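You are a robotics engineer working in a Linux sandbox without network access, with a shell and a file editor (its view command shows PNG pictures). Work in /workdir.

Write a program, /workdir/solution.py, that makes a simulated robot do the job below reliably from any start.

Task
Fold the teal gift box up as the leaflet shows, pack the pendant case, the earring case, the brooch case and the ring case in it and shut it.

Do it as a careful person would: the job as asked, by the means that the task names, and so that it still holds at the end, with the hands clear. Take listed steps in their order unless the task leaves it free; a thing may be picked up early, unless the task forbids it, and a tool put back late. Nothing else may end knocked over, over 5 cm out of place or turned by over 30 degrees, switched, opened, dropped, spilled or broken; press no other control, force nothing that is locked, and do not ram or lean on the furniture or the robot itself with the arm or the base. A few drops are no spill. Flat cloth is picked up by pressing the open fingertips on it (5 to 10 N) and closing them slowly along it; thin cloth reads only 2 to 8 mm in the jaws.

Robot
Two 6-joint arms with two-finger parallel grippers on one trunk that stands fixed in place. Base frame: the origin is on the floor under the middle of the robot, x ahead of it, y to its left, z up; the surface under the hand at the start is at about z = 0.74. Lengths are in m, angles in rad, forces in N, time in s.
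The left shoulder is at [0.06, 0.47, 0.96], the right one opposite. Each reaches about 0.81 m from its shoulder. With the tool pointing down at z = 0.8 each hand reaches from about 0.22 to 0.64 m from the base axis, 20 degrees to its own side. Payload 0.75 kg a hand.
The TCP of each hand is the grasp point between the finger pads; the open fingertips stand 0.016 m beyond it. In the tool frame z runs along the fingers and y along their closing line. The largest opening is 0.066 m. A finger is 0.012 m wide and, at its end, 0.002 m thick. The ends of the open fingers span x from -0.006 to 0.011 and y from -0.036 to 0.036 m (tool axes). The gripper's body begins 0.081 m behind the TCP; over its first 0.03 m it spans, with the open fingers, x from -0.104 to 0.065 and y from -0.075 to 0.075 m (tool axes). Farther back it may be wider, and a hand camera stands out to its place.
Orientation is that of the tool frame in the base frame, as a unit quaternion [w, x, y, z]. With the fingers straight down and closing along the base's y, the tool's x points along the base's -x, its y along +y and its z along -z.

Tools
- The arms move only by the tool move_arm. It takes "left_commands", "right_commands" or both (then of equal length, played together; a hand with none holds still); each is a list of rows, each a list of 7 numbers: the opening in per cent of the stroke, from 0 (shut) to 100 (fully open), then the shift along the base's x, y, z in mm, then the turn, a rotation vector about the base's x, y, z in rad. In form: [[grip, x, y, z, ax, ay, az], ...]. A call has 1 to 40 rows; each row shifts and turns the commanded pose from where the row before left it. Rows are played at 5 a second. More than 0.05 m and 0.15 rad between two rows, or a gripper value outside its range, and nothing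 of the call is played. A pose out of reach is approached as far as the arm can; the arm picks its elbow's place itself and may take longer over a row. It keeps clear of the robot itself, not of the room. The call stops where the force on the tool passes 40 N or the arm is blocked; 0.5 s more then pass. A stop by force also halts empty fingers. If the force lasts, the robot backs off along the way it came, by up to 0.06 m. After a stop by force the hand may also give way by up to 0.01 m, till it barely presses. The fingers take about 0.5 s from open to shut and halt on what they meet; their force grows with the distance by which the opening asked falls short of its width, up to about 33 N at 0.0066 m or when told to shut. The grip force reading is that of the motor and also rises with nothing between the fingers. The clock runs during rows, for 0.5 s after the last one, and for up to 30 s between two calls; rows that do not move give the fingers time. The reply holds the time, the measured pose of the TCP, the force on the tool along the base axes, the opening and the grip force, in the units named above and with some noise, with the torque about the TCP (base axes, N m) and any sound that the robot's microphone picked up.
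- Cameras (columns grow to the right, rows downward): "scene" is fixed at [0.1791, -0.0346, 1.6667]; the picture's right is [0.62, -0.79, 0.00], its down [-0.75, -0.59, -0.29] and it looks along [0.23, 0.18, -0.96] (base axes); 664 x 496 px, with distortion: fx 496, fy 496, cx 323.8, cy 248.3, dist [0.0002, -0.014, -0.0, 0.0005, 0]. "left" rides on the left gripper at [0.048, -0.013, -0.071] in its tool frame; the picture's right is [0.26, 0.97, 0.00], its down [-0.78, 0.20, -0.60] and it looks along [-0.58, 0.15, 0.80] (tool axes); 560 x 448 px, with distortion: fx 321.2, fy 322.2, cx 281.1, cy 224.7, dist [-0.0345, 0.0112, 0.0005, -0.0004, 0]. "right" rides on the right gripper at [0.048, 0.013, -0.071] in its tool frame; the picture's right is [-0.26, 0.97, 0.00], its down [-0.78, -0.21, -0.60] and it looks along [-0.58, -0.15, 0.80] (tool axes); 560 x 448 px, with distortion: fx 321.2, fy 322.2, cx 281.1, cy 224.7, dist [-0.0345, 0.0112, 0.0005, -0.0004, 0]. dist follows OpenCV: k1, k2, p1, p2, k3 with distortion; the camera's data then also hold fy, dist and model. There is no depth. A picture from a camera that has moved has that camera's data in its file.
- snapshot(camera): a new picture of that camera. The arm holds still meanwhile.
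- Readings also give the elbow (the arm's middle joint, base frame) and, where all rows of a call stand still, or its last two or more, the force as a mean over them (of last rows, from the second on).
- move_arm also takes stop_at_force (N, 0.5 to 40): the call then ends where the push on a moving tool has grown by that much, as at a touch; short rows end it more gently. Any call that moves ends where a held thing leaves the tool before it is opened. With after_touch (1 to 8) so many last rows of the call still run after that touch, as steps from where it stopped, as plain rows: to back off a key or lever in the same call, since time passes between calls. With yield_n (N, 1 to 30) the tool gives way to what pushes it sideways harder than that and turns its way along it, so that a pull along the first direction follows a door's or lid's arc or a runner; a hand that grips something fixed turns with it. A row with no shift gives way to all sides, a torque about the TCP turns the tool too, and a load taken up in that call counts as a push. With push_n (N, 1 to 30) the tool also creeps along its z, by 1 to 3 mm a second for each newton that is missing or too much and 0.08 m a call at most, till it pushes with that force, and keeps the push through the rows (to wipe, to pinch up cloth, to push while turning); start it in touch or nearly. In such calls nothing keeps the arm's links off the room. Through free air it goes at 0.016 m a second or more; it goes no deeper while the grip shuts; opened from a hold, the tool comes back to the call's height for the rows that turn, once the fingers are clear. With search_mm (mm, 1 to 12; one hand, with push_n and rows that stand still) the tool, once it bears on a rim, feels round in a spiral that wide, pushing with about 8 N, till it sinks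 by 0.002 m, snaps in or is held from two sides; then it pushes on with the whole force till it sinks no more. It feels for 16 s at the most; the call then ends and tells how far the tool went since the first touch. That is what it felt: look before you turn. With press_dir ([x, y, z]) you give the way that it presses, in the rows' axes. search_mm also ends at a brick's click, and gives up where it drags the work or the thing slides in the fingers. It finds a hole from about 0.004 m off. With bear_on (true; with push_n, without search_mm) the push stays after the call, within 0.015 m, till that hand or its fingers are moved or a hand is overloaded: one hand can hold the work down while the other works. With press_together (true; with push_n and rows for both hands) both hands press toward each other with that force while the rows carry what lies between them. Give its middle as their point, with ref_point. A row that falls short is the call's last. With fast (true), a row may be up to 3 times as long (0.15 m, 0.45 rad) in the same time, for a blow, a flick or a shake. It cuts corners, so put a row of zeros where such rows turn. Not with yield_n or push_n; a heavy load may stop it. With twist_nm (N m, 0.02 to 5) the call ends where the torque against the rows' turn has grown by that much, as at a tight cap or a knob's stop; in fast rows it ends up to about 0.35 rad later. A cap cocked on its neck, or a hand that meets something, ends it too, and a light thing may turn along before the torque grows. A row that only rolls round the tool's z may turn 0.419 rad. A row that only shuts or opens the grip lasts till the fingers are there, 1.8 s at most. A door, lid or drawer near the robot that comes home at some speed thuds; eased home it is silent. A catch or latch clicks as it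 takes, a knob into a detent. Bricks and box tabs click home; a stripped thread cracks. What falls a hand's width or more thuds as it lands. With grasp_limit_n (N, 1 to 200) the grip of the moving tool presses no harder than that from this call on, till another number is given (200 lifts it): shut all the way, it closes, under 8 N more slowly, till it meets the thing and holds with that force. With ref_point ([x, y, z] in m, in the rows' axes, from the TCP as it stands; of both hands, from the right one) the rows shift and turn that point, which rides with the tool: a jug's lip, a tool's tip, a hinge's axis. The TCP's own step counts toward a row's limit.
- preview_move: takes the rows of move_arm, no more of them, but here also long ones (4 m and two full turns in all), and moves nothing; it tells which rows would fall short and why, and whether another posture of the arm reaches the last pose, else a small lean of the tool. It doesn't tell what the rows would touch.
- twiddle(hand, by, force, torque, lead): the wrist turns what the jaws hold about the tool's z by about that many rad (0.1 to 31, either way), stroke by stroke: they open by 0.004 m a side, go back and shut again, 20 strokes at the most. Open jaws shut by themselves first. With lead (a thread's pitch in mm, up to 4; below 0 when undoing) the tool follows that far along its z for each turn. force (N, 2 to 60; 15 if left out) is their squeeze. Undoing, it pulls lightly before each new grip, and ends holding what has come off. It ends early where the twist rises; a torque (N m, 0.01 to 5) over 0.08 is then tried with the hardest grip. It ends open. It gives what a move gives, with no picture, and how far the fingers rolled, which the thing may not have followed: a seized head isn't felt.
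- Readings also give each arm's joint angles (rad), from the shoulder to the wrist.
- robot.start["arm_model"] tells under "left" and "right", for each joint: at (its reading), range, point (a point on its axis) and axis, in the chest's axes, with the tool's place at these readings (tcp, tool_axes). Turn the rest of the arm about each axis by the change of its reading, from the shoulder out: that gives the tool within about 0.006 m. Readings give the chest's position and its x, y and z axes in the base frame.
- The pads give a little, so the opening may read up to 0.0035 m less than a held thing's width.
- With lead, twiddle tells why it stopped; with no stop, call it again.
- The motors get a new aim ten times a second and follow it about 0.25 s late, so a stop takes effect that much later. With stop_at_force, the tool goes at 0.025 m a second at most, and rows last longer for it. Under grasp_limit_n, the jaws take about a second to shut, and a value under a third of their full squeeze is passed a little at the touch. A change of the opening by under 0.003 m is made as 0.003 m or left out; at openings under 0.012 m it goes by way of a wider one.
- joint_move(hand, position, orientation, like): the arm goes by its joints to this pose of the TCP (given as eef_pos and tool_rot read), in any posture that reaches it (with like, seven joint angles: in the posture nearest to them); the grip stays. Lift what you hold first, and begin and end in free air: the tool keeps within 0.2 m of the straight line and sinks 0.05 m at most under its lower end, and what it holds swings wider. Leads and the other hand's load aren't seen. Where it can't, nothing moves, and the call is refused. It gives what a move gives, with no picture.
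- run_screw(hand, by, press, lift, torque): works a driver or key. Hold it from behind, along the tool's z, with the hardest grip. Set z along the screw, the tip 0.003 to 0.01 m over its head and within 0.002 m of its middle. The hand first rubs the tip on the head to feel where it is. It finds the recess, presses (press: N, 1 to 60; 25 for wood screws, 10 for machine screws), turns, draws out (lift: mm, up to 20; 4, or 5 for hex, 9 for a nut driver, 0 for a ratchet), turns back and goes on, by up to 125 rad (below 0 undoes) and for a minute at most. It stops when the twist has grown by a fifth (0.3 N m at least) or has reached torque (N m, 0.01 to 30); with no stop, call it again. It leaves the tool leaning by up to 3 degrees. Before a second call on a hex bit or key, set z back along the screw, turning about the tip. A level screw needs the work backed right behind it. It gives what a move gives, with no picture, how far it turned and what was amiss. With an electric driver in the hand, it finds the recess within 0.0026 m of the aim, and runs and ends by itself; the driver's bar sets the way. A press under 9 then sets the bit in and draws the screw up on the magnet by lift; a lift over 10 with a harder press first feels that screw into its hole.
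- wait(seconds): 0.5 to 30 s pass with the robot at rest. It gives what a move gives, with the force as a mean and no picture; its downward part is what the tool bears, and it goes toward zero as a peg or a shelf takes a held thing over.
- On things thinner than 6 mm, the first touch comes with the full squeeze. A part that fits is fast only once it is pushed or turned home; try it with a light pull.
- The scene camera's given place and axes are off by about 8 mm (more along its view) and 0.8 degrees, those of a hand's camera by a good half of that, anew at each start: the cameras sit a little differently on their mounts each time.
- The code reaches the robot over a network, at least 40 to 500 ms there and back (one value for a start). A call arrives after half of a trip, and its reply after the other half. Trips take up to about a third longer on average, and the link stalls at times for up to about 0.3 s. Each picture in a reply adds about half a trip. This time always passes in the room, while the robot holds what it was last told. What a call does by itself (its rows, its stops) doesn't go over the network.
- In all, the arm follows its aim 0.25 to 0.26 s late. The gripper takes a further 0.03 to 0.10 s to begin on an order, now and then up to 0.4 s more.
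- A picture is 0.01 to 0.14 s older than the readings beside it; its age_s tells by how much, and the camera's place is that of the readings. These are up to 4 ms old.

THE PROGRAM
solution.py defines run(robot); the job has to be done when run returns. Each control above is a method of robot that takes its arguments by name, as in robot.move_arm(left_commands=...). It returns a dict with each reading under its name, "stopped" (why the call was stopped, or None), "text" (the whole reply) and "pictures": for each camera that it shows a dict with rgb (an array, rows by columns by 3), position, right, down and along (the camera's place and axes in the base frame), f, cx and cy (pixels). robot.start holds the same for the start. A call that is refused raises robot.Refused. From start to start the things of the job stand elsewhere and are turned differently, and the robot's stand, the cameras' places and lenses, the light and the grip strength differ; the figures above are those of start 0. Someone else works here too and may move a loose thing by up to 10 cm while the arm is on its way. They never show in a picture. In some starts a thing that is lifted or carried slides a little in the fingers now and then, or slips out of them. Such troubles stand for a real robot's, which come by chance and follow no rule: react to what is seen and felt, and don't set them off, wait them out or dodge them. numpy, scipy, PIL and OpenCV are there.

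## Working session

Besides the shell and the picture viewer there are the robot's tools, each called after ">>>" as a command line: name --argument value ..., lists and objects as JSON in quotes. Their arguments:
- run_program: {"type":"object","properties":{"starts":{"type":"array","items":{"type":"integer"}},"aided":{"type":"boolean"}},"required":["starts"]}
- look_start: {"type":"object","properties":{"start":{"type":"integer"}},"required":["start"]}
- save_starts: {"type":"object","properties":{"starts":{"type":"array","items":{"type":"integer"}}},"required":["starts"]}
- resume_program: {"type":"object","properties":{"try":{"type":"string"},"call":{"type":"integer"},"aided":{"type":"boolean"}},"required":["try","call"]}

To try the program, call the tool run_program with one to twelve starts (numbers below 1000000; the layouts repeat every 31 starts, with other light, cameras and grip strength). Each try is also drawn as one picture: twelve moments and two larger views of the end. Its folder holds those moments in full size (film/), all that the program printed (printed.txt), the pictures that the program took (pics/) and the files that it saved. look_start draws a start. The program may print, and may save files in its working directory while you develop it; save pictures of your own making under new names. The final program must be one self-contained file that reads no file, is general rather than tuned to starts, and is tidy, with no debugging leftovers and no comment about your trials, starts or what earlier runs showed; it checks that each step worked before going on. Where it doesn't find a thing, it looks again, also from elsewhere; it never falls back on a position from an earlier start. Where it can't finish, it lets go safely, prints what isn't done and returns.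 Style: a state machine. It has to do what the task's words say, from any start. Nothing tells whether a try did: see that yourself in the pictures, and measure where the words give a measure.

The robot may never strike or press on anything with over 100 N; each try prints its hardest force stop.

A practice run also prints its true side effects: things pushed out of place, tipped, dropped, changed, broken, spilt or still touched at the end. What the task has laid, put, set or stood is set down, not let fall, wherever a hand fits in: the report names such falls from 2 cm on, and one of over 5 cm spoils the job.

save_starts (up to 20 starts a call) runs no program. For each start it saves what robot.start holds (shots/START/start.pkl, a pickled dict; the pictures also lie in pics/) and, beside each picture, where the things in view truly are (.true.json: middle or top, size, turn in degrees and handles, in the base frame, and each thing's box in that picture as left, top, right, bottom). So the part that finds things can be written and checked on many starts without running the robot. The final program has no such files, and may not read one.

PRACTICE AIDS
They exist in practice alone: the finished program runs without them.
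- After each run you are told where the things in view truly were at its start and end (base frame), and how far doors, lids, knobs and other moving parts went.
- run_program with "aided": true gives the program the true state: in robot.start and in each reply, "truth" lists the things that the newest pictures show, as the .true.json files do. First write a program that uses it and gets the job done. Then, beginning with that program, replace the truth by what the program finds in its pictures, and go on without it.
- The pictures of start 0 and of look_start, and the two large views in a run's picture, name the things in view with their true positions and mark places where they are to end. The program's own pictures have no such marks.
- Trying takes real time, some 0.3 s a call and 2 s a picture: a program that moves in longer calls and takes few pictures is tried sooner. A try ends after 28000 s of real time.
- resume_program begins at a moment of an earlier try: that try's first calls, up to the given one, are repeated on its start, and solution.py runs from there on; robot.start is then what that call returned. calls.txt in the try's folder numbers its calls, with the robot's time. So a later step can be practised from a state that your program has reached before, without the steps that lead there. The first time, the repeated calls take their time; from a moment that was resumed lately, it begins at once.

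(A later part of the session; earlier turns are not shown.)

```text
truly, at the end (base frame, m): teal gift box middle [0.305, 0.071, 0.741], turned -49.0 degrees; pendant case middle [0.309, 0.027, 0.751], turned 130.0 degrees; teal gift box inside top [0.306, 0.072, 0.743], turned -49.0 degrees; earring case middle [0.338, 0.063, 0.751], turned 132.0 degrees; brooch case middle [0.268, 0.081, 0.751], turned -49.0 degrees; ring case middle [0.303, 0.106, 0.751], turned -48.0 degrees; teal gift box left lid wing middle [0.362, 0.228, 0.797], turned to 95.3 degrees (shut 90.0, open 0.0); polishing cloth middle [0.508, -0.447, 0.756], its own corners [[0.424, -0.413, 0.741], [0.404, -0.495, 0.742], [0.574, -0.445, 0.741], [0.545, -0.322, 0.741]], 32% lying open; folded work t-shirt middle [0.472, 0.541, 0.769], turned -89.0 degrees; folded work t-shirt middle [0.478, 0.533, 0.749], turned -91.0 degrees; teal gift box lid flap middle [0.454, 0.202, 0.839], turned to 61.9 degrees (shut 90.0, open 0.0); teal gift box lid middle [0.421, 0.173, 0.785], turned to 33.9 degrees (shut 90.0, open 0.0); teal gift box left back ear middle [0.312, 0.162, 0.761], turned to 85.7 degrees (shut 90.0, open 0.0); teal gift box left side middle [0.248, 0.136, 0.762], turned to 89.7 degrees (shut 90.0, open 0.0); teal gift box back wall middle [0.37, 0.128, 0.743], turned to 5.6 degrees (shut 90.0, open 0.0); order tray middle [0.517, -0.189, 0.744], turned 165.0 degrees
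truly, parts that move: teal gift box right front ear turns from 90 (shut) to 0 (open) degrees: -0 at the start, -21.4 to 151.6 on the way, 89.5 at the end; teal gift box right side turns from 90 (shut) to 0 (open) degrees: 0 at the start, 0 to 143.7 on the way, 89.7 at the end; teal gift box front wall turns from 90 (shut) to 0 (open) degrees: -0 at the start, -0.2 to 99.2 on the way, 89.3 at the end; teal gift box right lid wing turns from 90 (shut) to 0 (open) degrees: 0 at the start, 0 to 172 on the way, 100.5 at the end; teal gift box wall top turns from 90 (shut) to 0 (open) degrees: -0 at the start, -0.4 to 94.5 on the way, 94.4 at the end; teal gift box right back ear turns from 90 (shut) to 0 (open) degrees: 0 at the start, -21.4 to 149.5 on the way, 86 at the end; teal gift box inner wall turns from 90 (shut) to 0 (open) degrees: -0 at the start, -1.2 to 112.9 on the way, 84.6 at the end; teal gift box back wall turns from 90 (shut) to 0 (open) degrees: -0 at the start, -5.4 to 23.7 on the way, 5.6 at the end
Not done: folding the box, packing the pendant case, shutting the lid (no hand finds a way to raise the back wall).

start 22: the program ran to its end; ended at 1915 s after 721 calls; force stops 0; side effects: none; picture: runs/081_start22/film.png
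truly, at the start (base frame, m): teal gift box middle [0.454, 0.251, 0.741], turned 3.0 degrees; pendant case middle [0.343, -0.019, 0.752], turned -78.0 degrees; teal gift box inside top [0.454, 0.253, 0.743], turned 3.0 degrees; earring case middle [0.354, -0.1, 0.752], turned -88.0 degrees; brooch case middle [0.422, -0.008, 0.752], turned -85.0 degrees; ring case middle [0.433, -0.089, 0.752], turned -74.0 degrees; teal gift box left side middle [0.348, 0.246, 0.741], turned to 0.0 degrees (shut 90.0, open 0.0); teal gift box left back ear middle [0.344, 0.332, 0.741], turned to 0.0 degrees (shut 90.0, open 0.0); teal gift box left front ear middle [0.352, 0.158, 0.741], turned to -0.0 degrees (shut 90.0, open 0.0); teal gift box back wall middle [0.45, 0.338, 0.741], turned to -0.0 degrees (shut 90.0, open 0.0); teal gift box front wall middle [0.459, 0.165, 0.741], turned to -0.0 degrees (shut 90.0, open 0.0); teal gift box wall top middle [0.46, 0.141, 0.741], turned to -0.0 degrees (shut 90.0, open 0.0); teal gift box inner wall middle [0.461, 0.118, 0.741], turned to 0.0 degrees (shut 90.0, open 0.0); teal gift box left lid wing middle [0.349, 0.417, 0.741], turned to 0.0 degrees (shut 90.0, open 0.0); order tray middle [0.388, -0.053, 0.744], turned -82.0 degrees; teal gift box lid middle [0.446, 0.419, 0.741], turned to 0.0 degrees (shut 90.0, open 0.0)
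truly, at the end (base frame, m): teal gift box middle [0.391, 0.193, 0.741], turned 16.0 degrees; teal gift box inside top [0.39, 0.195, 0.743], turned 16.0 degrees; teal gift box back wall middle [0.372, 0.258, 0.762], turned to 86.9 degrees (shut 90.0, open 0.0); teal gift box left back ear middle [0.312, 0.237, 0.761], turned to 89.3 degrees (shut 90.0, open 0.0); polishing cloth middle [0.458, -0.297, 0.756], its own corners [[0.374, -0.263, 0.741], [0.354, -0.345, 0.742], [0.524, -0.295, 0.741], [0.495, -0.172, 0.741]], 32% lying open; teal gift box lid middle [0.389, 0.2, 0.781], turned to 93.6 degrees (shut 90.0, open 0.0); teal gift box left lid wing middle [0.313, 0.176, 0.766], turned to 99.5 degrees (shut 90.0, open 0.0); teal gift box right lid wing middle [0.466, 0.219, 0.766], turned to 98.0 degrees (shut 90.0, open 0.0); teal gift box left side middle [0.307, 0.17, 0.762], turned to 89.6 degrees (shut 90.0, open 0.0); teal gift box right side middle [0.474, 0.217, 0.762], turned to 89.6 degrees (shut 90.0, open 0.0); folded work t-shirt middle [0.422, 0.691, 0.769], turned -89.0 degrees; folded work t-shirt middle [0.428, 0.683, 0.749], turned -91.0 degrees; teal gift box lid flap middle [0.405, 0.14, 0.765], turned to 85.8 degrees (shut 90.0, open 0.0); teal gift box wall top middle [0.408, 0.132, 0.782], turned to 88.8 degrees (shut 90.0, open 0.0); teal gift box inner wall middle [0.407, 0.136, 0.762], turned to 90.2 degrees (shut 90.0, open 0.0); teal gift box front wall middle [0.409, 0.129, 0.762], turned to 89.2 degrees (shut 90.0, open 0.0)
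truly, parts that move: teal gift box left side turns from 90 (shut) to 0 (open) degrees: 0 at the start, 0 to 140.8 on the way, 89.6 at the end; teal gift box left back ear turns from 90 (shut) to 0 (open) degrees: 0 at the start, -9.9 to 152.4 on the way, 89.3 at the end; teal gift box left front ear turns from 90 (shut) to 0 (open) degrees: -0 at the start, -0.8 to 152.5 on the way, 89.5 at the end; teal gift box back wall turns from 90 (shut) to 0 (open) degrees: -0 at the start, -0.5 to 90.8 on the way, 86.9 at the end; teal gift box front wall turns from 90 (shut) to 0 (open) degrees: -0 at the start, -1.1 to 90.7 on the way, 89.2 at the end; teal gift box wall top turns from 90 (shut) to 0 (open) degrees: -0 at the start, -0.3 to 89.2 on the way, 88.8 at the end; teal gift box inner wall turns from 90 (shut) to 0 (open) degrees: 0 at the start, -0.9 to 122.9 on the way, 90.2 at the end; teal gift box left lid wing turns from 90 (shut) to 0 (open) degrees: 0 at the start, 0 to 171.1 on the way, 99.5 at the end
The box is folded, packed and shut.

start 23: the program ran to its end; ended at 1563 s after 706 calls; force stops 0; side effects: none; picture: runs/081_start23/film.png
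truly, at the start (base frame, m): teal gift box middle [0.402, 0.128, 0.741], turned -123.0 degrees; pendant case middle [0.419, -0.164, 0.752], turned -89.0 degrees; teal gift box inside top [0.403, 0.127, 0.743], turned -123.0 degrees; earring case middle [0.415, -0.245, 0.752], turned -99.0 degrees; brooch case middle [0.499, -0.167, 0.752], turned -96.0 degrees; ring case middle [0.495, -0.249, 0.752], turned -85.0 degrees; order tray middle [0.457, -0.205, 0.744], turned -93.0 degrees; teal gift box right side middle [0.344, 0.038, 0.741], turned to 0.0 degrees (shut 90.0, open 0.0); teal gift box right front ear middle [0.27, 0.087, 0.741], turned to -0.0 degrees (shut 90.0, open 0.0); teal gift box front wall middle [0.329, 0.175, 0.741], turned to -0.0 degrees (shut 90.0, open 0.0); teal gift box right back ear middle [0.416, -0.008, 0.741], turned to 0.0 degrees (shut 90.0, open 0.0); teal gift box wall top middle [0.309, 0.188, 0.741], turned to -0.0 degrees (shut 90.0, open 0.0); teal gift box back wall middle [0.474, 0.081, 0.741], turned to -0.0 degrees (shut 90.0, open 0.0); teal gift box inner wall middle [0.29, 0.2, 0.741], turned to 0.0 degrees (shut 90.0, open 0.0); teal gift box left side middle [0.459, 0.218, 0.741], turned to 0.0 degrees (shut 90.0, open 0.0); teal gift box right lid wing middle [0.492, -0.046, 0.741], turned to 0.0 degrees (shut 90.0, open 0.0)
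truly, at the end (base frame, m): teal gift box middle [0.318, -0.043, 0.741], turned -37.0 degrees; folded work t-shirt middle [0.422, 0.541, 0.769], turned -89.0 degrees; polishing cloth middle [0.458, -0.447, 0.756], its own corners [[0.374, -0.413, 0.741], [0.354, -0.495, 0.742], [0.524, -0.445, 0.741], [0.495, -0.322, 0.741]], 32% lying open; folded work t-shirt middle [0.428, 0.533, 0.749], turned -91.0 degrees; order tray middle [0.461, -0.209, 0.744], turned -93.0 degrees; teal gift box wall top middle [0.279, -0.094, 0.782], turned to 88.3 degrees (shut 90.0, open 0.0); teal gift box front wall middle [0.277, -0.097, 0.762], turned to 89.2 degrees (shut 90.0, open 0.0); teal gift box inner wall middle [0.282, -0.091, 0.762], turned to 90.7 degrees (shut 90.0, open 0.0); teal gift box right side middle [0.387, -0.095, 0.762], turned to 89.7 degrees (shut 90.0, open 0.0); teal gift box lid flap middle [0.285, -0.087, 0.76], turned to 83.9 degrees (shut 90.0, open 0.0); teal gift box lid middle [0.322, -0.038, 0.779], turned to 95.6 degrees (shut 90.0, open 0.0); teal gift box back wall middle [0.359, 0.011, 0.762], turned to 87.1 degrees (shut 90.0, open 0.0); teal gift box left lid wing middle [0.257, 0.009, 0.764], turned to 95.6 degrees (shut 90.0, open 0.0); teal gift box left side middle [0.249, 0.009, 0.762], turned to 89.7 degrees (shut 90.0, open 0.0)
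truly, parts that move: teal gift box right side turns from 90 (shut) to 0 (open) degrees: 0 at the start, 0 to 139.9 on the way, 89.7 at the end; teal gift box right front ear turns from 90 (shut) to 0 (open) degrees: -0 at the start, -11.7 to 148.4 on the way, 89.5 at the end; teal gift box front wall turns from 90 (shut) to 0 (open) degrees: -0 at the start, -0.1 to 90.8 on the way, 89.2 at the end; teal gift box right back ear turns from 90 (shut) to 0 (open) degrees: 0 at the start, -11.7 to 150.6 on the way, 89.3 at the end; teal gift box wall top turns from 90 (shut) to 0 (open) degrees: -0 at the start, -0 to 90.1 on the way, 88.3 at the end; teal gift box back wall turns from 90 (shut) to 0 (open) degrees: -0 at the start, -0.5 to 90.6 on the way, 87.1 at the end; teal gift box inner wall turns from 90 (shut) to 0 (open) degrees: 0 at the start, -1.2 to 123.7 on the way, 90.7 at the end; teal gift box left side turns from 90 (shut) to 0 (open) degrees: 0 at the start, 0 to 139.6 on the way, 89.7 at the end
The box is folded, packed and shut.

start 29: the program ran to its end; ended at 1754 s after 752 calls; force stops 0; side effects: none; picture: runs/081_start29/film.png
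truly, at the start (base frame, m): teal gift box middle [0.405, 0.148, 0.741], turned -66.0 degrees; pendant case middle [0.403, -0.123, 0.752], turned -80.0 degrees; teal gift box inside top [0.407, 0.148, 0.743], turned -66.0 degrees; earring case middle [0.412, -0.205, 0.752], turned -90.0 degrees; brooch case middle [0.483, -0.115, 0.752], turned -87.0 degrees; ring case middle [0.491, -0.197, 0.752], turned -76.0 degrees; teal gift box front wall middle [0.326, 0.113, 0.741], turned to -0.0 degrees (shut 90.0, open 0.0); teal gift box wall top middle [0.305, 0.104, 0.741], turned to -0.0 degrees (shut 90.0, open 0.0); order tray middle [0.447, -0.159, 0.744], turned -84.0 degrees; teal gift box inner wall middle [0.283, 0.094, 0.741], turned to 0.0 degrees (shut 90.0, open 0.0); teal gift box left front ear middle [0.282, 0.21, 0.741], turned to -0.0 degrees (shut 90.0, open 0.0); teal gift box left side middle [0.363, 0.245, 0.741], turned to 0.0 degrees (shut 90.0, open 0.0); teal gift box right front ear middle [0.367, 0.015, 0.741], turned to -0.0 degrees (shut 90.0, open 0.0); teal gift box right side middle [0.448, 0.05, 0.741], turned to 0.0 degrees (shut 90.0, open 0.0); teal gift box back wall middle [0.485, 0.183, 0.741], turned to -0.0 degrees (shut 90.0, open 0.0); teal gift box left back ear middle [0.442, 0.28, 0.741], turned to 0.0 degrees (shut 90.0, open 0.0)
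truly, at the end (base frame, m): polishing cloth middle [0.508, -0.397, 0.756], its own corners [[0.424, -0.363, 0.741], [0.404, -0.445, 0.742], [0.574, -0.395, 0.741], [0.545, -0.272, 0.741]], 32% lying open; folded work t-shirt middle [0.472, 0.591, 0.769], turned -89.0 degrees; folded work t-shirt middle [0.478, 0.583, 0.749], turned -91.0 degrees; teal gift box left back ear middle [0.365, 0.16, 0.762], turned to 89.3 degrees (shut 90.0, open 0.0); teal gift box left lid wing middle [0.309, 0.135, 0.765], turned to 95.5 degrees (shut 90.0, open 0.0); teal gift box left side middle [0.301, 0.137, 0.762], turned to 89.4 degrees (shut 90.0, open 0.0); order tray middle [0.447, -0.159, 0.744], turned -84.0 degrees; teal gift box back wall middle [0.409, 0.113, 0.762], turned to 87.0 degrees (shut 90.0, open 0.0); teal gift box lid middle [0.362, 0.074, 0.78], turned to 94.8 degrees (shut 90.0, open 0.0); teal gift box wall top middle [0.308, 0.029, 0.782], turned to 88.6 degrees (shut 90.0, open 0.0); teal gift box lid flap middle [0.314, 0.035, 0.762], turned to 84.6 degrees (shut 90.0, open 0.0); teal gift box inner wall middle [0.311, 0.032, 0.762], turned to 90.4 degrees (shut 90.0, open 0.0); teal gift box front wall middle [0.305, 0.027, 0.762], turned to 89.2 degrees (shut 90.0, open 0.0)
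truly, parts that move: teal gift box front wall turns from 90 (shut) to 0 (open) degrees: -0 at the start, -2.3 to 90.7 on the way, 89.2 at the end; teal gift box wall top turns from 90 (shut) to 0 (open) degrees: -0 at the start, -0.4 to 90 on the way, 88.6 at the end; teal gift box inner wall turns from 90 (shut) to 0 (open) degrees: 0 at the start, -1.2 to 126 on the way, 90.4 at the end; teal gift box left front ear turns from 90 (shut) to 0 (open) degrees: -0 at the start, -6.7 to 150.8 on the way, 89.5 at the end; teal gift box left side turns from 90 (shut) to 0 (open) degrees: 0 at the start, 0 to 139.3 on the way, 89.4 at the end; teal gift box right front ear turns from 90 (shut) to 0 (open) degrees: -0 at the start, -16 to 144.4 on the way, 89.5 at the end; teal gift box right side turns from 90 (shut) to 0 (open) degrees: 0 at the start, 0 to 141.8 on the way, 89.4 at the end; teal gift box back wall turns from 90 (shut) to 0 (open) degrees: -0 at the start, -1.1 to 90.6 on the way, 87 at the end
The box is folded, packed and shut.

start 30: the program ran to its end; ended at 1702 s after 742 calls; force stops 1, the hardest at 40 N; side effects: none; picture: runs/081_start30/film.png
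truly, at the start (base frame, m): teal gift box middle [0.321, 0.227, 0.741], turned -96.0 degrees; pendant case middle [0.381, -0.03, 0.752], turned -72.0 degrees; teal gift box inside top [0.322, 0.227, 0.743], turned -96.0 degrees; earring case middle [0.4, -0.109, 0.752], turned -82.0 degrees; brooch case middle [0.458, -0.011, 0.752], turned -79.0 degrees; ring case middle [0.478, -0.09, 0.752], turned -68.0 degrees; teal gift box back wall middle [0.407, 0.217, 0.741], turned to -0.0 degrees (shut 90.0, open 0.0); teal gift box left side middle [0.332, 0.333, 0.741], turned to 0.0 degrees (shut 90.0, open 0.0); teal gift box left back ear middle [0.418, 0.323, 0.741], turned to 0.0 degrees (shut 90.0, open 0.0); teal gift box front wall middle [0.234, 0.236, 0.741], turned to -0.0 degrees (shut 90.0, open 0.0); teal gift box right side middle [0.309, 0.121, 0.741], turned to 0.0 degrees (shut 90.0, open 0.0); teal gift box right back ear middle [0.395, 0.112, 0.741], turned to 0.0 degrees (shut 90.0, open 0.0); teal gift box wall top middle [0.211, 0.239, 0.741], turned to -0.0 degrees (shut 90.0, open 0.0); teal gift box lid middle [0.488, 0.209, 0.741], turned to -0.0 degrees (shut 90.0, open 0.0); teal gift box left front ear middle [0.244, 0.342, 0.741], turned to -0.0 degrees (shut 90.0, open 0.0); teal gift box inner wall middle [0.188, 0.241, 0.741], turned to 0.0 degrees (shut 90.0, open 0.0)
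truly, at the end (base frame, m): teal gift box middle [0.325, 0.144, 0.741], turned 5.0 degrees; polishing cloth middle [0.408, -0.347, 0.756], its own corners [[0.324, -0.313, 0.741], [0.304, -0.395, 0.742], [0.474, -0.345, 0.741], [0.445, -0.222, 0.741]], 32% lying open; teal gift box back wall middle [0.319, 0.212, 0.762], turned to 87.0 degrees (shut 90.0, open 0.0); folded work t-shirt middle [0.371, 0.652, 0.769], turned -87.0 degrees; folded work t-shirt middle [0.376, 0.647, 0.749], turned -90.0 degrees; teal gift box lid middle [0.324, 0.151, 0.779], turned to 94.9 degrees (shut 90.0, open 0.0); teal gift box right lid wing middle [0.404, 0.156, 0.765], turned to 97.5 degrees (shut 90.0, open 0.0); teal gift box left lid wing middle [0.245, 0.143, 0.765], turned to 100.1 degrees (shut 90.0, open 0.0); teal gift box right side middle [0.411, 0.152, 0.762], turned to 89.6 degrees (shut 90.0, open 0.0); teal gift box left side middle [0.239, 0.137, 0.762], turned to 89.6 degrees (shut 90.0, open 0.0); teal gift box wall top middle [0.33, 0.081, 0.782], turned to 86.1 degrees (shut 90.0, open 0.0); teal gift box inner wall middle [0.33, 0.085, 0.762], turned to 92.8 degrees (shut 90.0, open 0.0); teal gift box front wall middle [0.331, 0.078, 0.762], turned to 89.2 degrees (shut 90.0, open 0.0); order tray middle [0.429, -0.06, 0.744], turned -76.0 degrees
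truly, parts that move: teal gift box back wall turns from 90 (shut) to 0 (open) degrees: -0 at the start, -0.8 to 90.7 on the way, 87 at the end; teal gift box left side turns from 90 (shut) to 0 (open) degrees: 0 at the start, 0 to 146.6 on the way, 89.6 at the end; teal gift box left back ear turns from 90 (shut) to 0 (open) degrees: 0 at the start, -28 to 151.8 on the way, 89.3 at the end; teal gift box front wall turns from 90 (shut) to 0 (open) degrees: -0 at the start, -2.2 to 90.7 on the way, 89.2 at the end; teal gift box right side turns from 90 (shut) to 0 (open) degrees: 0 at the start, 0 to 140.5 on the way, 89.6 at the end; teal gift box right back ear turns from 90 (shut) to 0 (open) degrees: 0 at the start, -13.1 to 145.8 on the way, 89.3 at the end; teal gift box wall top turns from 90 (shut) to 0 (open) degrees: -0 at the start, -0.4 to 86.8 on the way, 86.1 at the end; teal gift box lid turns from 90 (shut) to 0 (open) degrees: -0 at the start, -0.3 to 94.9 on the way, 94.9 at the end
The box is folded, packed and shut.

start 32: the program ran to its end; ended at 1612 s after 700 calls; force stops 0; side effects: none; picture: runs/081_start32/film.png
truly, at the start (base frame, m): teal gift box middle [0.368, 0.103, 0.741], turned -71.0 degrees; pendant case middle [0.398, -0.228, 0.752], turned 25.0 degrees; teal gift box inside top [0.369, 0.104, 0.743], turned -71.0 degrees; earring case middle [0.474, -0.198, 0.752], turned 15.0 degrees; brooch case middle [0.369, -0.154, 0.752], turned 18.0 degrees; ring case middle [0.445, -0.124, 0.752], turned 29.0 degrees; order tray middle [0.42, -0.176, 0.744], turned 21.0 degrees; teal gift box front wall middle [0.286, 0.075, 0.741], turned to -0.0 degrees (shut 90.0, open 0.0); teal gift box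 wall top middle [0.264, 0.067, 0.741], turned to -0.0 degrees (shut 90.0, open 0.0); teal gift box left side middle [0.333, 0.204, 0.741], turned to 0.0 degrees (shut 90.0, open 0.0); teal gift box back wall middle [0.45, 0.132, 0.741], turned to -0.0 degrees (shut 90.0, open 0.0); teal gift box right side middle [0.403, 0.003, 0.741], turned to 0.0 degrees (shut 90.0, open 0.0); teal gift box inner wall middle [0.242, 0.06, 0.741], turned to 0.0 degrees (shut 90.0, open 0.0); teal gift box left front ear middle [0.25, 0.175, 0.741], turned to -0.0 degrees (shut 90.0, open 0.0); teal gift box right front ear middle [0.319, -0.026, 0.741], turned to -0.0 degrees (shut 90.0, open 0.0); polishing cloth middle [0.458, -0.447, 0.756], its own corners [[0.374, -0.413, 0.741], [0.354, -0.495, 0.742], [0.524, -0.445, 0.741], [0.495, -0.322, 0.741]], 32% lying open
truly, at the end (base frame, m): teal gift box inside top [0.333, 0.054, 0.743], turned -52.0 degrees; folded work t-shirt middle [0.422, 0.541, 0.769], turned -89.0 degrees; polishing cloth middle [0.458, -0.447, 0.756], its own corners [[0.374, -0.413, 0.741], [0.354, -0.495, 0.742], [0.524, -0.445, 0.741], [0.495, -0.322, 0.741]], 32% lying open; folded work t-shirt middle [0.428, 0.533, 0.749], turned -91.0 degrees; teal gift box left back ear middle [0.342, 0.143, 0.762], turned to 89.3 degrees (shut 90.0, open 0.0); order tray middle [0.42, -0.176, 0.744], turned 21.0 degrees; teal gift box left lid wing middle [0.286, 0.12, 0.764], turned to 95.7 degrees (shut 90.0, open 0.0); teal gift box left side middle [0.278, 0.121, 0.762], turned to 89.6 degrees (shut 90.0, open 0.0); teal gift box back wall middle [0.385, 0.095, 0.762], turned to 87.1 degrees (shut 90.0, open 0.0); teal gift box lid middle [0.337, 0.058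, 0.779], turned to 95.3 degrees (shut 90.0, open 0.0); teal gift box wall top middle [0.282, 0.014, 0.782], turned to 86.0 degrees (shut 90.0, open 0.0); teal gift box lid flap middle [0.288, 0.019, 0.761], turned to 84.2 degrees (shut 90.0, open 0.0); teal gift box inner wall middle [0.285, 0.016, 0.762], turned to 92.9 degrees (shut 90.0, open 0.0); teal gift box front wall middle [0.279, 0.012, 0.762], turned to 89.2 degrees (shut 90.0, open 0.0); teal gift box right side middle [0.385, -0.015, 0.762], turned to 89.6 degrees (shut 90.0, open 0.0)
truly, parts that move: teal gift box front wall turns from 90 (shut) to 0 (open) degrees: -0 at the start, -3.6 to 90.8 on the way, 89.2 at the end; teal gift box wall top turns from 90 (shut) to 0 (open) degrees: -0 at the start, -0 to 86.9 on the way, 86 at the end; teal gift box left side turns from 90 (shut) to 0 (open) degrees: 0 at the start, 0 to 138.9 on the way, 89.6 at the end; teal gift box back wall turns from 90 (shut) to 0 (open) degrees: -0 at the start, -0.6 to 90.6 on the way, 87.1 at the end; teal gift box right side turns from 90 (shut) to 0 (open) degrees: 0 at the start, 0 to 144.8 on the way, 89.6 at the end; teal gift box inner wall turns from 90 (shut) to 0 (open) degrees: 0 at the start, -0.8 to 131 on the way, 92.9 at the end; teal gift box left front ear turns from 90 (shut) to 0 (open) degrees: -0 at the start, -6.2 to 149.5 on the way, 89.5 at the end; teal gift box right front ear turns from 90 (shut) to 0 (open) degrees: -0 at the start, -24.3 to 148 on the way, 89.5 at the end
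The box is folded, packed and shut.

start 38: the program ran to its end; ended at 2098 s after 814 calls; force stops 0; side effects: none; picture: runs/081_start38/film.png
truly, at the start (base frame, m): teal gift box middle [0.387, 0.136, 0.741], turned -75.0 degrees; pendant case middle [0.421, -0.134, 0.752], turned 131.0 degrees; teal gift box inside top [0.389, 0.137, 0.743], turned -75.0 degrees; earring case middle [0.371, -0.068, 0.752], turned 121.0 degrees; brooch case middle [0.357, -0.182, 0.752], turned 124.0 degrees; ring case middle [0.308, -0.117, 0.752], turned 135.0 degrees; teal gift box front wall middle [0.304, 0.114, 0.741], turned to -0.0 degrees (shut 90.0, open 0.0); teal gift box wall top middle [0.281, 0.108, 0.741], turned to -0.0 degrees (shut 90.0, open 0.0); teal gift box inner wall middle [0.259, 0.102, 0.741], turned to 0.0 degrees (shut 90.0, open 0.0); teal gift box right front ear middle [0.33, 0.011, 0.741], turned to -0.0 degrees (shut 90.0, open 0.0); teal gift box right side middle [0.415, 0.033, 0.741], turned to 0.0 degrees (shut 90.0, open 0.0); teal gift box left front ear middle [0.275, 0.216, 0.741], turned to -0.0 degrees (shut 90.0, open 0.0); teal gift box left side middle [0.36, 0.239, 0.741], turned to 0.0 degrees (shut 90.0, open 0.0); order tray middle [0.365, -0.126, 0.744], turned 127.0 degrees; teal gift box back wall middle [0.471, 0.159, 0.741], turned to -0.0 degrees (shut 90.0, open 0.0); teal gift box right back ear middle [0.498, 0.056, 0.741], turned to 0.0 degrees (shut 90.0, open 0.0)
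truly, at the end (base frame, m): teal gift box middle [0.305, 0.029, 0.741], turned 7.0 degrees; pendant case middle [0.342, 0.006, 0.751], turned -173.0 degrees; teal gift box inside top [0.305, 0.03, 0.743], turned 7.0 degrees; earring case middle [0.333, 0.065, 0.751], turned -177.0 degrees; brooch case middle [0.275, 0.005, 0.751], turned 7.0 degrees; ring case middle [0.271, 0.058, 0.751], turned 96.0 degrees; polishing cloth middle [0.458, -0.397, 0.756], its own corners [[0.374, -0.363, 0.741], [0.354, -0.445, 0.742], [0.524, -0.395, 0.741], [0.495, -0.272, 0.741]], 32% lying open; folded work t-shirt middle [0.422, 0.591, 0.769], turned -89.0 degrees; folded work t-shirt middle [0.428, 0.583, 0.749], turned -91.0 degrees; order tray middle [0.369, -0.154, 0.744], turned 121.0 degrees; teal gift box lid middle [0.297, 0.098, 0.832], turned to 56.6 degrees (shut 90.0, open 0.0); teal gift box right lid wing middle [0.379, 0.093, 0.829], turned to 97.2 degrees (shut 90.0, open 0.0); teal gift box back wall middle [0.296, 0.107, 0.758], turned to 53.0 degrees (shut 90.0, open 0.0); teal gift box right back ear middle [0.361, 0.1, 0.761], turned to 86.7 degrees (shut 90.0, open 0.0); teal gift box lid flap middle [0.301, 0.063, 0.885], turned to 86.0 degrees (shut 90.0, open 0.0); teal gift box left lid wing middle [0.219, 0.074, 0.829], turned to 95.8 degrees (shut 90.0, open 0.0)
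truly, parts that move: teal gift box front wall turns from 90 (shut) to 0 (open) degrees: -0 at the start, -0.1 to 90.7 on the way, 89.3 at the end; teal gift box wall top turns from 90 (shut) to 0 (open) degrees: -0 at the start, -0.3 to 94.6 on the way, 92.2 at the end; teal gift box inner wall turns from 90 (shut) to 0 (open) degrees: 0 at the start, -1.3 to 129.6 on the way, 86.8 at the end; teal gift box right front ear turns from 90 (shut) to 0 (open) degrees: -0 at the start, -16.2 to 145.4 on the way, 89.5 at the end; teal gift box right side turns from 90 (shut) to 0 (open) degrees: 0 at the start, 0 to 141.8 on the way, 90 at the end; teal gift box left front ear turns from 90 (shut) to 0 (open) degrees: -0 at the start, -6.9 to 146.6 on the way, 89.5 at the end; teal gift box left side turns from 90 (shut) to 0 (open) degrees: 0 at the start, 0 to 139.6 on the way, 90 at the end; teal gift box back wall turns from 90 (shut) to 0 (open) degrees: -0 at the start, -0.6 to 90.9 on the way, 53 at the end
Not done: shutting the lid (it did not work to shut the lid).
```

```bash
cd /workdir; for d in runs/081_start*; do echo -n "${d#runs/081_start}: "; grep "^END" $d/log.txt | sed -E "s/ Ls .*//; s/stopped in row//g; s/the force on the tool passed its limit/F/g" | cut -c1-420; done
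```

```text
10: END 648 {} []
11: END 693 {'lift the left wing': 2, 'fold the flap up': 2} ['the box is not to be seen', 'the box is not to be seen']
16: END 733 {'fold the inner wall down': 2} ['the left hand was stopped:  3 (left hand): F at 41 N (the readings are from after the stop); the commanded pose is now the measured one']
18: END 736 {} ['no hand can slide the box']
20: END 683 {} []
21: END 858 {'fold the inner wall down': 3, 'raise the back wall': 2} ['the fingers missed the wall', 'the pendant case is not to be seen', 'the pendant case is not to be seen', 'the pendant case is not to be seen', 'no hand finds a way to raise the back wall', 'no hand finds a way to raise the back wall', 'no hand finds a way to raise the back wall', 'no hand finds a way to raise the back wall', 'no hand finds a way to 
22: END 721 {} []
23: END 706 {'fold the front up': 2, 'pack the brooch case': 2} ['the fingers missed the brooch case']
29: END 752 {'fold the inner wall down': 2, 'raise the back wall': 2} []
30: END 742 {'fold the front up': 2, 'fold the inner wall down': 2} ['the left hand was stopped:  15 (left hand): F at 40 N (the readings are from after the stop); the commanded pose is now the measured one']
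32: END 700 {} []
38: END 814 {'lift the flap': 2, 'pack the pendant case': 2, 'shut the lid': 6} ['the pendant case has moved', 'the box is not to be seen', 'it did not work to shut the lid']
```

```bash
cd /workdir; n=$(grep "PLAN.*raise the back" runs/081_start21/log.txt | head -1 | awk '{print $1}'); grep -E "PLAN|TROUBLE|GIVE" runs/081_start21/log.txt | awk -v n=$n '$1>=n' | cut -c1-170
```

```text
526 PLAN 3s raise the back wall left 0.18 [0.17, 0.0, 0.5, 1.0] [([59, -57, 59], [0.785, -1.309, 3.142])] 9 [372.3 132.6 -79.9]
528 PLAN 3s raise the back wall left 0.18 [0.17, 0.0, 0.5, 1.0] [([59, -57, 59], [0.785, -1.309, 3.142])] 9 [372.1 132.6 -79.9]
537 PLAN 1s raise the back wall left 0.34 [0.17, 0.0, 0.5, 1.0] [([59, -57, 59], [0.785, -1.309, 3.142])]  
563 PLAN 1s raise the back wall left 0.28 [0.17, 0.262, 0.5, -1.0] [([59, -57, 59], [0.785, -1.309, 3.142])]  
589 PLAN 2s pack the pendant case right 0.24 [] [] 4 [307.7  70.5 -50.4]
591 PLAN 2s pack the pendant case right 0.24 [] [] 4 [307.7  70.5 -50.3]
604 PLAN 0s pack the pendant case right 0.34 [] []  
629 PLAN 0s pack the earring case right 0.26 [] []  
653 PLAN 0s pack the brooch case right 0.16 [] []  
678 PLAN 0s pack the ring case right 0.11 [] []  
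731 TROUBLE the pendant case is not to be seen
766 TROUBLE the pendant case is not to be seen
802 TROUBLE the pendant case is not to be seen
810 TROUBLE no hand finds a way to raise the back wall
820 TROUBLE no hand finds a way to raise the back wall
830 TROUBLE no hand finds a way to raise the back wall
840 TROUBLE no hand finds a way to raise the back wall
851 GIVE UP no hand finds a way to raise the back wall
```

```bash
cd /workdir; W=175 ./L 537 600 081_start21 | grep -v " case " | head -48; echo ...; W=150 ./L 695 735 081_start21 | head -40
```

```text
537 look l ok 102/107 0.99 B 378 136 y-79.5 | y-79 t0 bk -0 OFF [('in', 96, '90')]
537 PLAN 1s raise the back wall left 0.34 [0.17, 0.0, 0.5, 1.0] [([59, -57, 59], [0.785, -1.309, 3.142])] 
540 look r ok 143/159 0.99 B 378 137 y-79.4 | y-79 t0 bk -0 
546 f [0] r [ 60 -50 41] miss [ 3.6 -1. -3.8] F [ 7 -3 18] w 0.0 | y-79 t0 bk -0
547 bear 22.0 r [ 60 -50 41] miss [ 3.6 -0.8 -3.9] F [ 2 1 21] w 0.0 | y-79 t0 bk -0
549 look l ok 115/143 0.99 B 378 138 y-79.7 | y-80 t0 bk -0 
550 f [0] l [-84 171 15] miss [-3.2 0.7 -1.1] F [1 0 1] w 26.0 | y-80 t0 bk -0
551 grip 8.0 l [-83 169 13] miss [-2.5 -0.4 -2.6] F [ 0 -5 3] w 2.2 | y-78 t0 bk -0
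552 f [91] l [-86 59 107] miss [-5.3 9.5 2.7] F [-3 4 3] w 3.4 | T 367 139 757 y-76 t14 bk 14
554 f [34] l [-78 146 72] miss [3. 2.7 0.7] F [-4 -6 1] w 2.8 | T 372 135 754 y-79 t11 bk -5
555 grip 200 l [-79 148 72] miss [1.7 4.8 0.6] F [-4 -3 1] w 25.6 | T 372 134 754 y-79 t11 bk -2
560 look l FAIL 138/228 0.97 B 378 138 y-79.7 bk 34 ['bk 12(40,51)', 'bk 12(42,54)', 'bk 12(42,54)'] | y-80 t0 bk -2 OFF [('top', 84, '94'), ('in', 96, '85'), ('bk', 34, '-2')
563 look r ok 228/284 0.96 B 368 134 y-80.1 bk 16 ['bk 15(50,50)'] | y-80 t0 bk -2 OFF [('top', 84, '94'), ('in', 96, '85'), ('bk', 16, '-2'), ('lid', 1, '25')]
563 PLAN 1s raise the back wall left 0.28 [0.17, 0.262, 0.5, -1.0] [([59, -57, 59], [0.785, -1.309, 3.142])] 
565 look r ok 137/168 0.99 B 367 133 y-79.6 | y-80 t0 bk -2 OFF [('top', 84, '94'), ('in', 96, '85'), ('bk', 17, '-2')]
571 f [16] r [ 58 -49 40] miss [ 1.7 0.3 -5. ] F [ 1 1 17] w 0.0 | y-80 t0 bk -0
572 bear 22.0 r [ 58 -48 40] miss [ 1.7 0.6 -5.1] F [-1 2 23] w 0.0 | y-80 t0 bk -0
574 look l ok 23/25 0.99 B 368 132 y-79.6 | y-80 t0 bk -0 OFF [('top', 84, '94'), ('in', 96, '85'), ('bk', 16, '-0'), ('lid', 2, '25'), ('flap', 74, '67')]
575 f [16] l [-84 163 44] miss [-3.9 1.6 -2. ] F [ 0 -2 2] w 25.6 | y-80 t0 bk -0
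576 grip 8.0 l [-84 162 41] miss [-3.7 1.2 -4.5] F [-1 -3 1] w 2.5 | y-79 t1 bk -0
577 f [91] l [-84 57 104] miss [-3.8 7.5 -0.4] F [-3 3 2] w 3.5 | T 365 136 753 y-78 t11 bk 24
579 f [34] l [-78 147 73] miss [2.4 3.8 0.8] F [-3 -3 1] w 2.8 | T 368 132 746 y-80 t4 bk 4
580 grip 200 l [-78 148 73] miss [1.7 4.6 0.4] F [-4 -3 0] w 25.7 | T 368 132 745 y-80 t3 bk 5
585 look l ok 200/248 0.97 B 368 130 y-80.4 bk 28 ['bk 27(22,4)'] | y-80 t0 bk 5 OFF [('top', 84, '94'), ('in', 96, '84'), ('bk', 28, '5')]
587 look s ok 147/170 0.97 B 368 131 y-80.4 | y-80 t0 bk 5 OFF [('top', 84, '94'), ('in', 96, '84'), ('bk', 27, '5')]
591 look s ok 140/166 0.96 B 368 131 y-80.3 | y-80 t0 OFF [('top', 84, '94'), ('in', 96, '84')]
593 look l ok 60/62 0.98 B 367 130 y-80.4 | y-80 t0 OFF [('top', 84, '94'), ('bk', 27, '5'), ('lid', 2, '34'), ('flap', 73, '62')]
594 f [] l [-90 30 17] miss [-2.7 0.1 -4.2] F [-1 -1 3] w 30.7 | y-80 t0 
595 grip 15 l [-90 30 16] miss [-3.4 0.4 -5.3] F [-1 -2 2] w 2.2 | y-80 t0 
597 grip 200 l [-43 -85 20] miss [-1.6 0.8 -2.2] F [ 0 1 -3] w 30.1 | y-50 t0 
600 look l ok 136/159 0.98 B 310 74 y-50.0 | y-50 t0 OFF [('top', 84, '94'), ('in', 96, '84'), ('bk', 27, '6')]
...
695 grip r [-28 26 14] miss [0.6 0. 2.1] F [-2 2 0] w 41.8 | y-49 t0 
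696 f [] r [-30 27 64] miss [-0.9 1.6 1.7] F [ 1 0 -4] w 41.8 | y-49 t0 
698 look r ok 77/104 0.95 B 303 71 y-49.0 | y-49 t0 OFF [('top', 84, '94'), ('in', 96, '85'), ('bk', 26, '6'), ('lid', 3, '34')]
698 case r ring 1.00 [300.6 105.5 41.7] ([0.303, 0.106, 0.751], -48.0, 0)
698 case r broo 0.67 [266.4 80.9 130.7] ([0.268, 0.081, 0.751], -49.0, 0)
698 case r earr 1.00 [335.5 62.1 131. ] ([0.338, 0.063, 0.751], 132.0, 0)
698 case r pend 0.41 [301.8 35.3 13.9] ([0.309, 0.027, 0.751], 130.0, 0)
700 look r ok 86/107 0.96 B 304 71 y-49.1 | y-49 t0 OFF [('top', 84, '94'), ('in', 96, '85'), ('bk', 26, '6'), ('lid', 3, '34')]
700 case r pend 0.44 [302.7 32.2 39.4] ([0.309, 0.027, 0.751], 130.0, 0)
703 look l ok 100/121 0.95 B 304 71 y-49.1 | y-49 t0 OFF [('top', 84, '94'), ('in', 96, '85'), ('bk', 26, '6')]
703 case l pend 0.48 [309.8 29.9 122.8] ([0.309, 0.027, 0.751], 130.0, 0)
706 look r ok 122/193 0.96 B 304 71 y-49.0 | y-49 t0 OFF [('top', 84, '94'), ('in', 96, '85'), ('bk', 26, '6')]
706 case r pend 0.51 [311.8 26.8 138.9] ([0.309, 0.027, 0.751], 130.0, 0)
709 look l ok 123/143 0.98 B 304 71 y-49.1 | y-49 t0 OFF [('top', 84, '94'), ('in', 96, '85'), ('bk', 26, '6'), ('lid', 3, '34'), ('flap', 69, '62')]
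709 case l pend 0.50 [308.6 32.5 129.6] ([0.309, 0.027, 0.751], 130.0, 0)
711 look s ok 126/157 0.94 B 304 71 y-49.1 | y-49 t0 OFF [('bk', 26, '6'), ('lid', 3, '34'), ('flap', 69, '62')]
711 case s pend 0.50 [324.7 37.5 131.1] ([0.309, 0.027, 0.751], 130.0, 0)
712 look s ok 137/171 0.94 B 304 71 y-49.1 | y-49 t0 OFF [('bk', 26, '6'), ('lid', 4, '34'), ('flap', 69, '62')]
712 case s pend 0.00 None ([0.309, 0.027, 0.751], 130.0, 0)
714 case r pend 0.00 None ([0.309, 0.027, 0.751], 130.0, 0)
716 case r pend 0.00 None ([0.309, 0.027, 0.751], 130.0, 0)
718 case s pend 0.00 None ([0.309, 0.027, 0.751], 130.0, 0)
720 case r pend 0.43 [301.9 39.9 132.3] ([0.309, 0.027, 0.751], 130.0, 0)
723 case l pend 0.46 [299.9 32.5 40.4] ([0.309, 0.027, 0.751], 130.0, 0)
726 case r pend 0.51 [310.1 29. 128.1] ([0.309, 0.027, 0.751], 130.0, 0)
729 case l pend 0.54 [307.3 33.1 130.7] ([0.309, 0.027, 0.751], 130.0, 0)
731 case s pend 0.49 [314.6 48.9 124.9] ([0.309, 0.027, 0.751], 130.0, 0)
731 TROUBLE the pendant case is not to be seen
END 858 {'fold the inner wall down': 3, 'raise the back wall': 2} ['the fingers missed the wall', 'the pendant case is not to be seen', 'the pendant c
```

```bash
cd /workdir; ls runs/081_start21/pics | awk -F_ '$1>=698 && $1<=712' | grep png | tr '\n' ' '; cat mont.py | head -12; python3 mont.py m.jpg 3 0.8 runs/081_start21/o698.jpg runs/081_start21/o703.jpg runs/081_start21/o709.jpg; for d in runs/08[01]_start*; do grep -E "PLAN.*raise the back|f \[91\]" $d/log.txt | grep -B1 "f \[91\]" | grep -v "^--" | sed -E 's/.*back wall (\w)\w+ \S+ (\[[^]]*\]) \[\((\[[^]]*\]).*/\1 \2 \3/; s/.*\| T \S+ \S+ \S+ \S+ (t\S+) (bk \S+).*/\1 \2;/' | tr '\n' ' ' | sed "s/^/${d#runs/}: /"; echo; done | grep "\["
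```

```text
701_right.png 703_scene.png 705_right.png 707_right.png import sys,cv2,numpy as np,os
def mont(files,out,cols=3,scale=1.0,rot=False):
    ims=[]
    for f in files:
        im=cv2.imread(f) if isinstance(f,str) else f
        if rot and isinstance(f,str) and 'scene' not in f and '/film/' not in f: im=cv2.rotate(im,cv2.ROTATE_180)
        h=int(448*scale); w=int(600*scale)
        s=min(h/im.shape[0],w/im.shape[1]); im=cv2.resize(im,None,fx=s,fy=s,interpolation=cv2.INTER_AREA if s<1 else cv2.INTER_CUBIC)
        c=np.zeros((h,w,3),np.uint8); c[:im.shape[0],:im.shape[1]]=im[:h,:w]
        if isinstance(f,str): cv2.putText(c,os.path.basename(f)[:-4],(4,16),0,0.55,(0,255,255),1)
        ims.append(c)
    while len(ims)%cols: ims.append(np.zeros_like(ims[0]))
080_start11: l [0.17, 0.0, 0.5, -1.0] [-58, -64, 55] t1 bk -0?; 
080_start16: l [0.17, 0.0, 0.5, -1.0] [59, -57, 59] t1 bk 83; 
080_start19: l [0.17, 0.0, 0.5, -1.0] [57, -55, 59] t3 bk -0?; 
080_start20: l [0.17, 0.262, 0.5, 1.0] [58, -56, 59] t1 bk -0?; 
080_start25: l [0.17, 0.0, 0.5, 1.0] [59, -57, 59] t4 bk 80; 
080_start27: l [0.17, 0.0, 0.5, -1.0] [59, -57, 59] t1 bk 81; 
080_start29: l [0.17, 0.0, 0.5, -1.0] [5, -63, 54] t2 bk 84; 
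081_start10: l [0.17, 0.0, 0.5, -1.0] [62, -60, 54] t1 bk 83; 
081_start11: l [0.17, 0.262, 0.5, 1.0] [58, -56, 59] t0 bk -0?; 
081_start16: l [0.17, 0.0, 0.5, -1.0] [59, -57, 59] t2 bk 81; 
081_start18: l [0.17, 0.0, 0.5, -1.0] [65, -54, 54] t3 bk -0?; 
081_start20: l [0.17, 0.0, 0.5, 1.0] [59, -57, 59] t2 bk -0?; 
081_start21: l [0.17, 0.0, 0.5, 1.0] [59, -57, 59] t14 bk 14; l [0.17, 0.262, 0.5, -1.0] [59, -57, 59] t11 bk 24; 
081_start22: l [0.17, 0.0, 0.5, -1.0] [-59, -63, 55] t1 bk -0?; 
081_start23: l [0.155, 0.0, 0.5, -1.0] [62, -60, 54] t1 bk 85; 
081_start29: l [0.155, 0.0, 0.5, -1.0] [59, -57, 59] t11 bk 24; l [0.17, 0.262, 0.5, -1.0] [64, -51, 53] t1 bk 4?; 
081_start30: l [0.17, 0.0, 0.5, -1.0] [-57, -55, 59] t4 bk -0?; 
081_start32: l [0.17, 0.262, 0.5, 1.0] [58, -57, 59] t0 bk 77; 
081_start38: l [0.17, 0.0, 0.5, 1.0] [58, -57, 59] t3 bk 83; 
```

View /workdir/m.jpg

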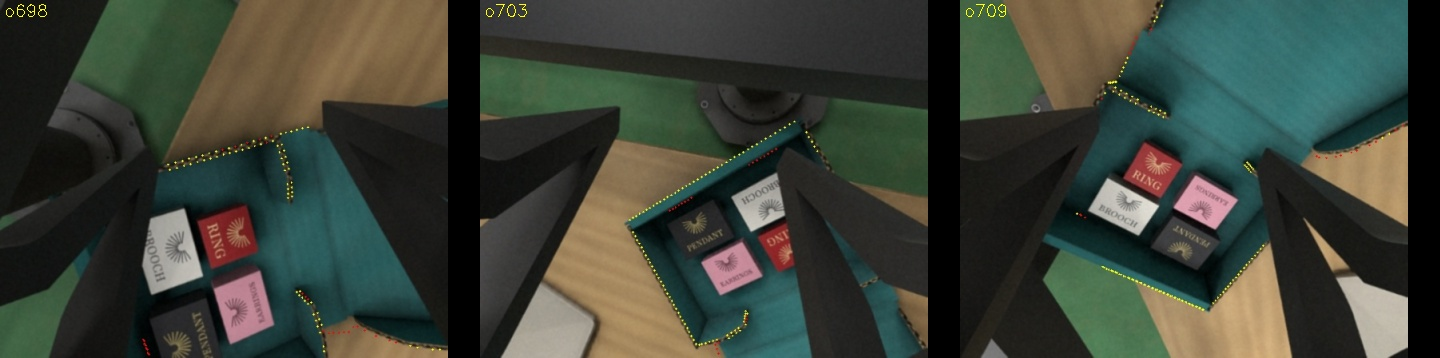

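```bash
cd /workdir; n=$(grep "PLAN.*shut" runs/081_start38/log.txt | head -1 | awk '{print $1}'); W=165 ./L $n $((n+50)) 081_start38 | head -40; grep -E "PLAN|TROUBLE" runs/081_start38/log.txt | tail -7 | cut -c1-150
```

```text
649 look r ok 131/164 0.98 B 316 91 y1.8 | y2 t0 
649 case r pend 0.68 [348.9 68.5 3.4] ([0.343, 0.066, 0.751], -177.0, 0)
649 PLAN 0s shut the lid left 0.32 [0.0, 0.489, 0.262, 1.0] [([-3, -64, 54], [0.0, 0.803, 0.0, 1.0])] 
651 look r ok 83/86 0.98 B 317 92 y1.6 | y2 t0 bk 33? lid -0? flap 86 Lw 97? Rw 101? 
657 f [0, 32, 88] r [ -6 -53 42] miss [ 1.4 -0.3 -1.6] F [-1 -2 18] w 0.0 | y2 t0 bk 33 lid -0? flap 86 Lw 97? Rw 101?
658 bear 22.0 r [ -6 -53 41] miss [ 1.4 -0.4 -1.9] F [ 1 0 21] w 0.0 | y2 t0 bk 33 lid -0? flap 86 Lw 97? Rw 101?
660 f [50, 90, 87] l [ 1 47 70] miss [ 0.6 -2.7 1.7] F [-3 4 5] w 62.8 | y2 t0 bk 91 lid 50 flap 86 Lw 97? Rw 101
661 f r [ -6 -88 81] miss [1. 4.1 2.3] F [ 4 3 -2] w 0.0 | y2 t0 bk 91 lid 51 flap 86 Lw 97? Rw 101
662 f [66, 90, 87] l [ 1 39 55] miss [ 0.7 -1.7 0.9] F [-3 5 6] w 63.0 | y2 t0 bk 91 lid 65 flap 86 Lw 97? Rw 101
663 look r ok 42/42 0.92 B 316 91 y1.3 | y2 t0 bk 91 lid 66 flap 86 Lw 97? Rw 101 
664 f r [ 0 -65 75] miss [-0.4 -1.5 -1.2] F [-2 -4 1] w 0.0 | y1 t0 bk 91 lid 66 flap 86 Lw 97? Rw 101
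668 both r [ 0 -59 73] miss [-0.3 -1.4 -0.9] F [-3 -5 2] w 0.0 | y1 t0 bk 91 lid 66 flap 89 Lw 97? Rw 101
669 both r [ -1 -57 72] miss [-1.3 -0.2 0.5] F [-3 -5 2] w 0.0 | y1 t0 bk 91 lid 66 flap 97 Lw 97? Rw 101
670 both r [ -3 -54 71] miss [-2.6 0.8 0.9] F [-2 -5 2] w 0.0 | y1 t0 bk 90 lid 66 flap 105 Lw 97? Rw 101
671 both r [ -3 -51 70] miss [-2.7 2.7 2.2] F [-2 -6 4] w 0.0 | y1 t0 bk 90 lid 66 flap 114 Lw 97? Rw 101
672 both r [ -3 -49 69] miss [-3. 2.9 2.9] F [-3 -7 2] w 0.0 | y1 t0 bk 90 lid 66 flap 119 Lw 97? Rw 101
673 both r [ -3 -46 69] miss [-3. 3.8 4.1] F [-3 -6 3] w 0.0 | y1 t0 bk 90 lid 66 flap 125 Lw 97? Rw 101
674 both r [ -5 -49 52] miss [-5. 3.8 3.5] F [ 0 -1 3] w 0.0 | y1 t0 bk 91 lid 68 flap 122 Lw 97? Rw 101
675 both r [ -6 -52 44] miss [-5.6 1. -4.1] F [ 1 -2 -2] w 0.0 | y1 t0 bk 91 lid 76 flap 127 Lw 97? Rw 101
676 both r [ 0 -66 51] miss [0.5 0.9 0.3] F [ 2 5 -4] w 0.0 | y1 t0 bk 86 lid 89 flap 89 Lw 97? Rw 101
677 f r [ 0 -101 83] miss [0.1 1.5 0.4] F [ 3 4 -2] w 0.0 | y1 t0 bk 86 lid 89 flap 89 Lw 97? Rw 101
683 look l ok 135/147 0.88 B 286 35 y15.2 lid 68 bk 71 flap 87 ['lid 72(6,6) bk 90(72,0) flap 21(1,34)', 'lid 66(6,8) bk 72(66,36) flap 96(4,0)'] | y15 t0 bk 76 lid 
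683 PLAN 0s shut the lid left 0.31 [0.0, 0.489, 0.262, 1.0] [([-3, -64, 54], [0.0, 0.803, 0.0, 1.0])] 
686 look r FAIL 11/134 0.58 B 286 35 y15.2 | y4 t0 bk 40? lid 50? flap 86 Lw 97? Rw 101? 
687 look s FAIL 17/109 0.79 B 286 35 y15.2 | y4 t0 bk 40? lid 50? flap 86 Lw 97? Rw 101? 
687 TROUBLE the box is not to be seen
695 look s ok 89/105 0.89 B 305 58 y4.7 | y4 t0 bk 40 lid 50 flap 86 Lw 97 Rw 101 OFF [('bk', 82, '40'), ('lid', 98, '50')]
697 look l ok 198/217 0.87 B 307 59 y3.9 lid 53 bk 40 flap 97 ['lid 54(6,10) bk 36(48,137) flap 63(0,2)'] | y4 t0 bk 40 lid 50 flap 86 Lw 97 Rw 101 OFF [('flap', 97,
697 PLAN 0s shut the lid left 0.22 [0.0, 0.489, 0.524, 1.0] [([-3, -62, 55], [0.0, 0.663, 0.0, 1.0])] 
699 look r ok 67/67 0.99 B 307 61 y3.6 | y4 t0 bk 40? lid 50 flap 86 Lw 97 Rw 101? OFF [('flap', 98, '86')]
END 814 {'lift the flap': 2, 'pack the pendant case': 2, 'shut the lid': 6} ['the pendant case has moved', 'the box is not to be seen', 'it did not work to shut the 
649 PLAN 0s shut the lid left 0.32 [0.0, 0.489, 0.262, 1.0] [([-3, -64, 54], [0.0, 0.803, 0.0, 1.0])]  
683 PLAN 0s shut the lid left 0.31 [0.0, 0.489, 0.262, 1.0] [([-3, -64, 54], [0.0, 0.803, 0.0, 1.0])]  
687 TROUBLE the box is not to be seen
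697 PLAN 0s shut the lid left 0.22 [0.0, 0.489, 0.524, 1.0] [([-3, -62, 55], [0.0, 0.663, 0.0, 1.0])]  
733 PLAN 0s shut the lid left 0.15 [0.0, 0.489, 0.524, 1.0] [([-3, -62, 55], [0.0, 0.663, 0.0, 1.0])]  
770 PLAN 0s shut the lid left 0.11 [0.0, 0.489, 0.0, 1.0] [([-3, -64, 54], [0.0, 0.803, 0.0, 1.0])]  
807 PLAN 0s shut the lid left 0.10 [0.0, 0.489, 0.262, -1.0] [([8, -63, 55], [0.0, 0.803, -0.262, 1.0])]  
```

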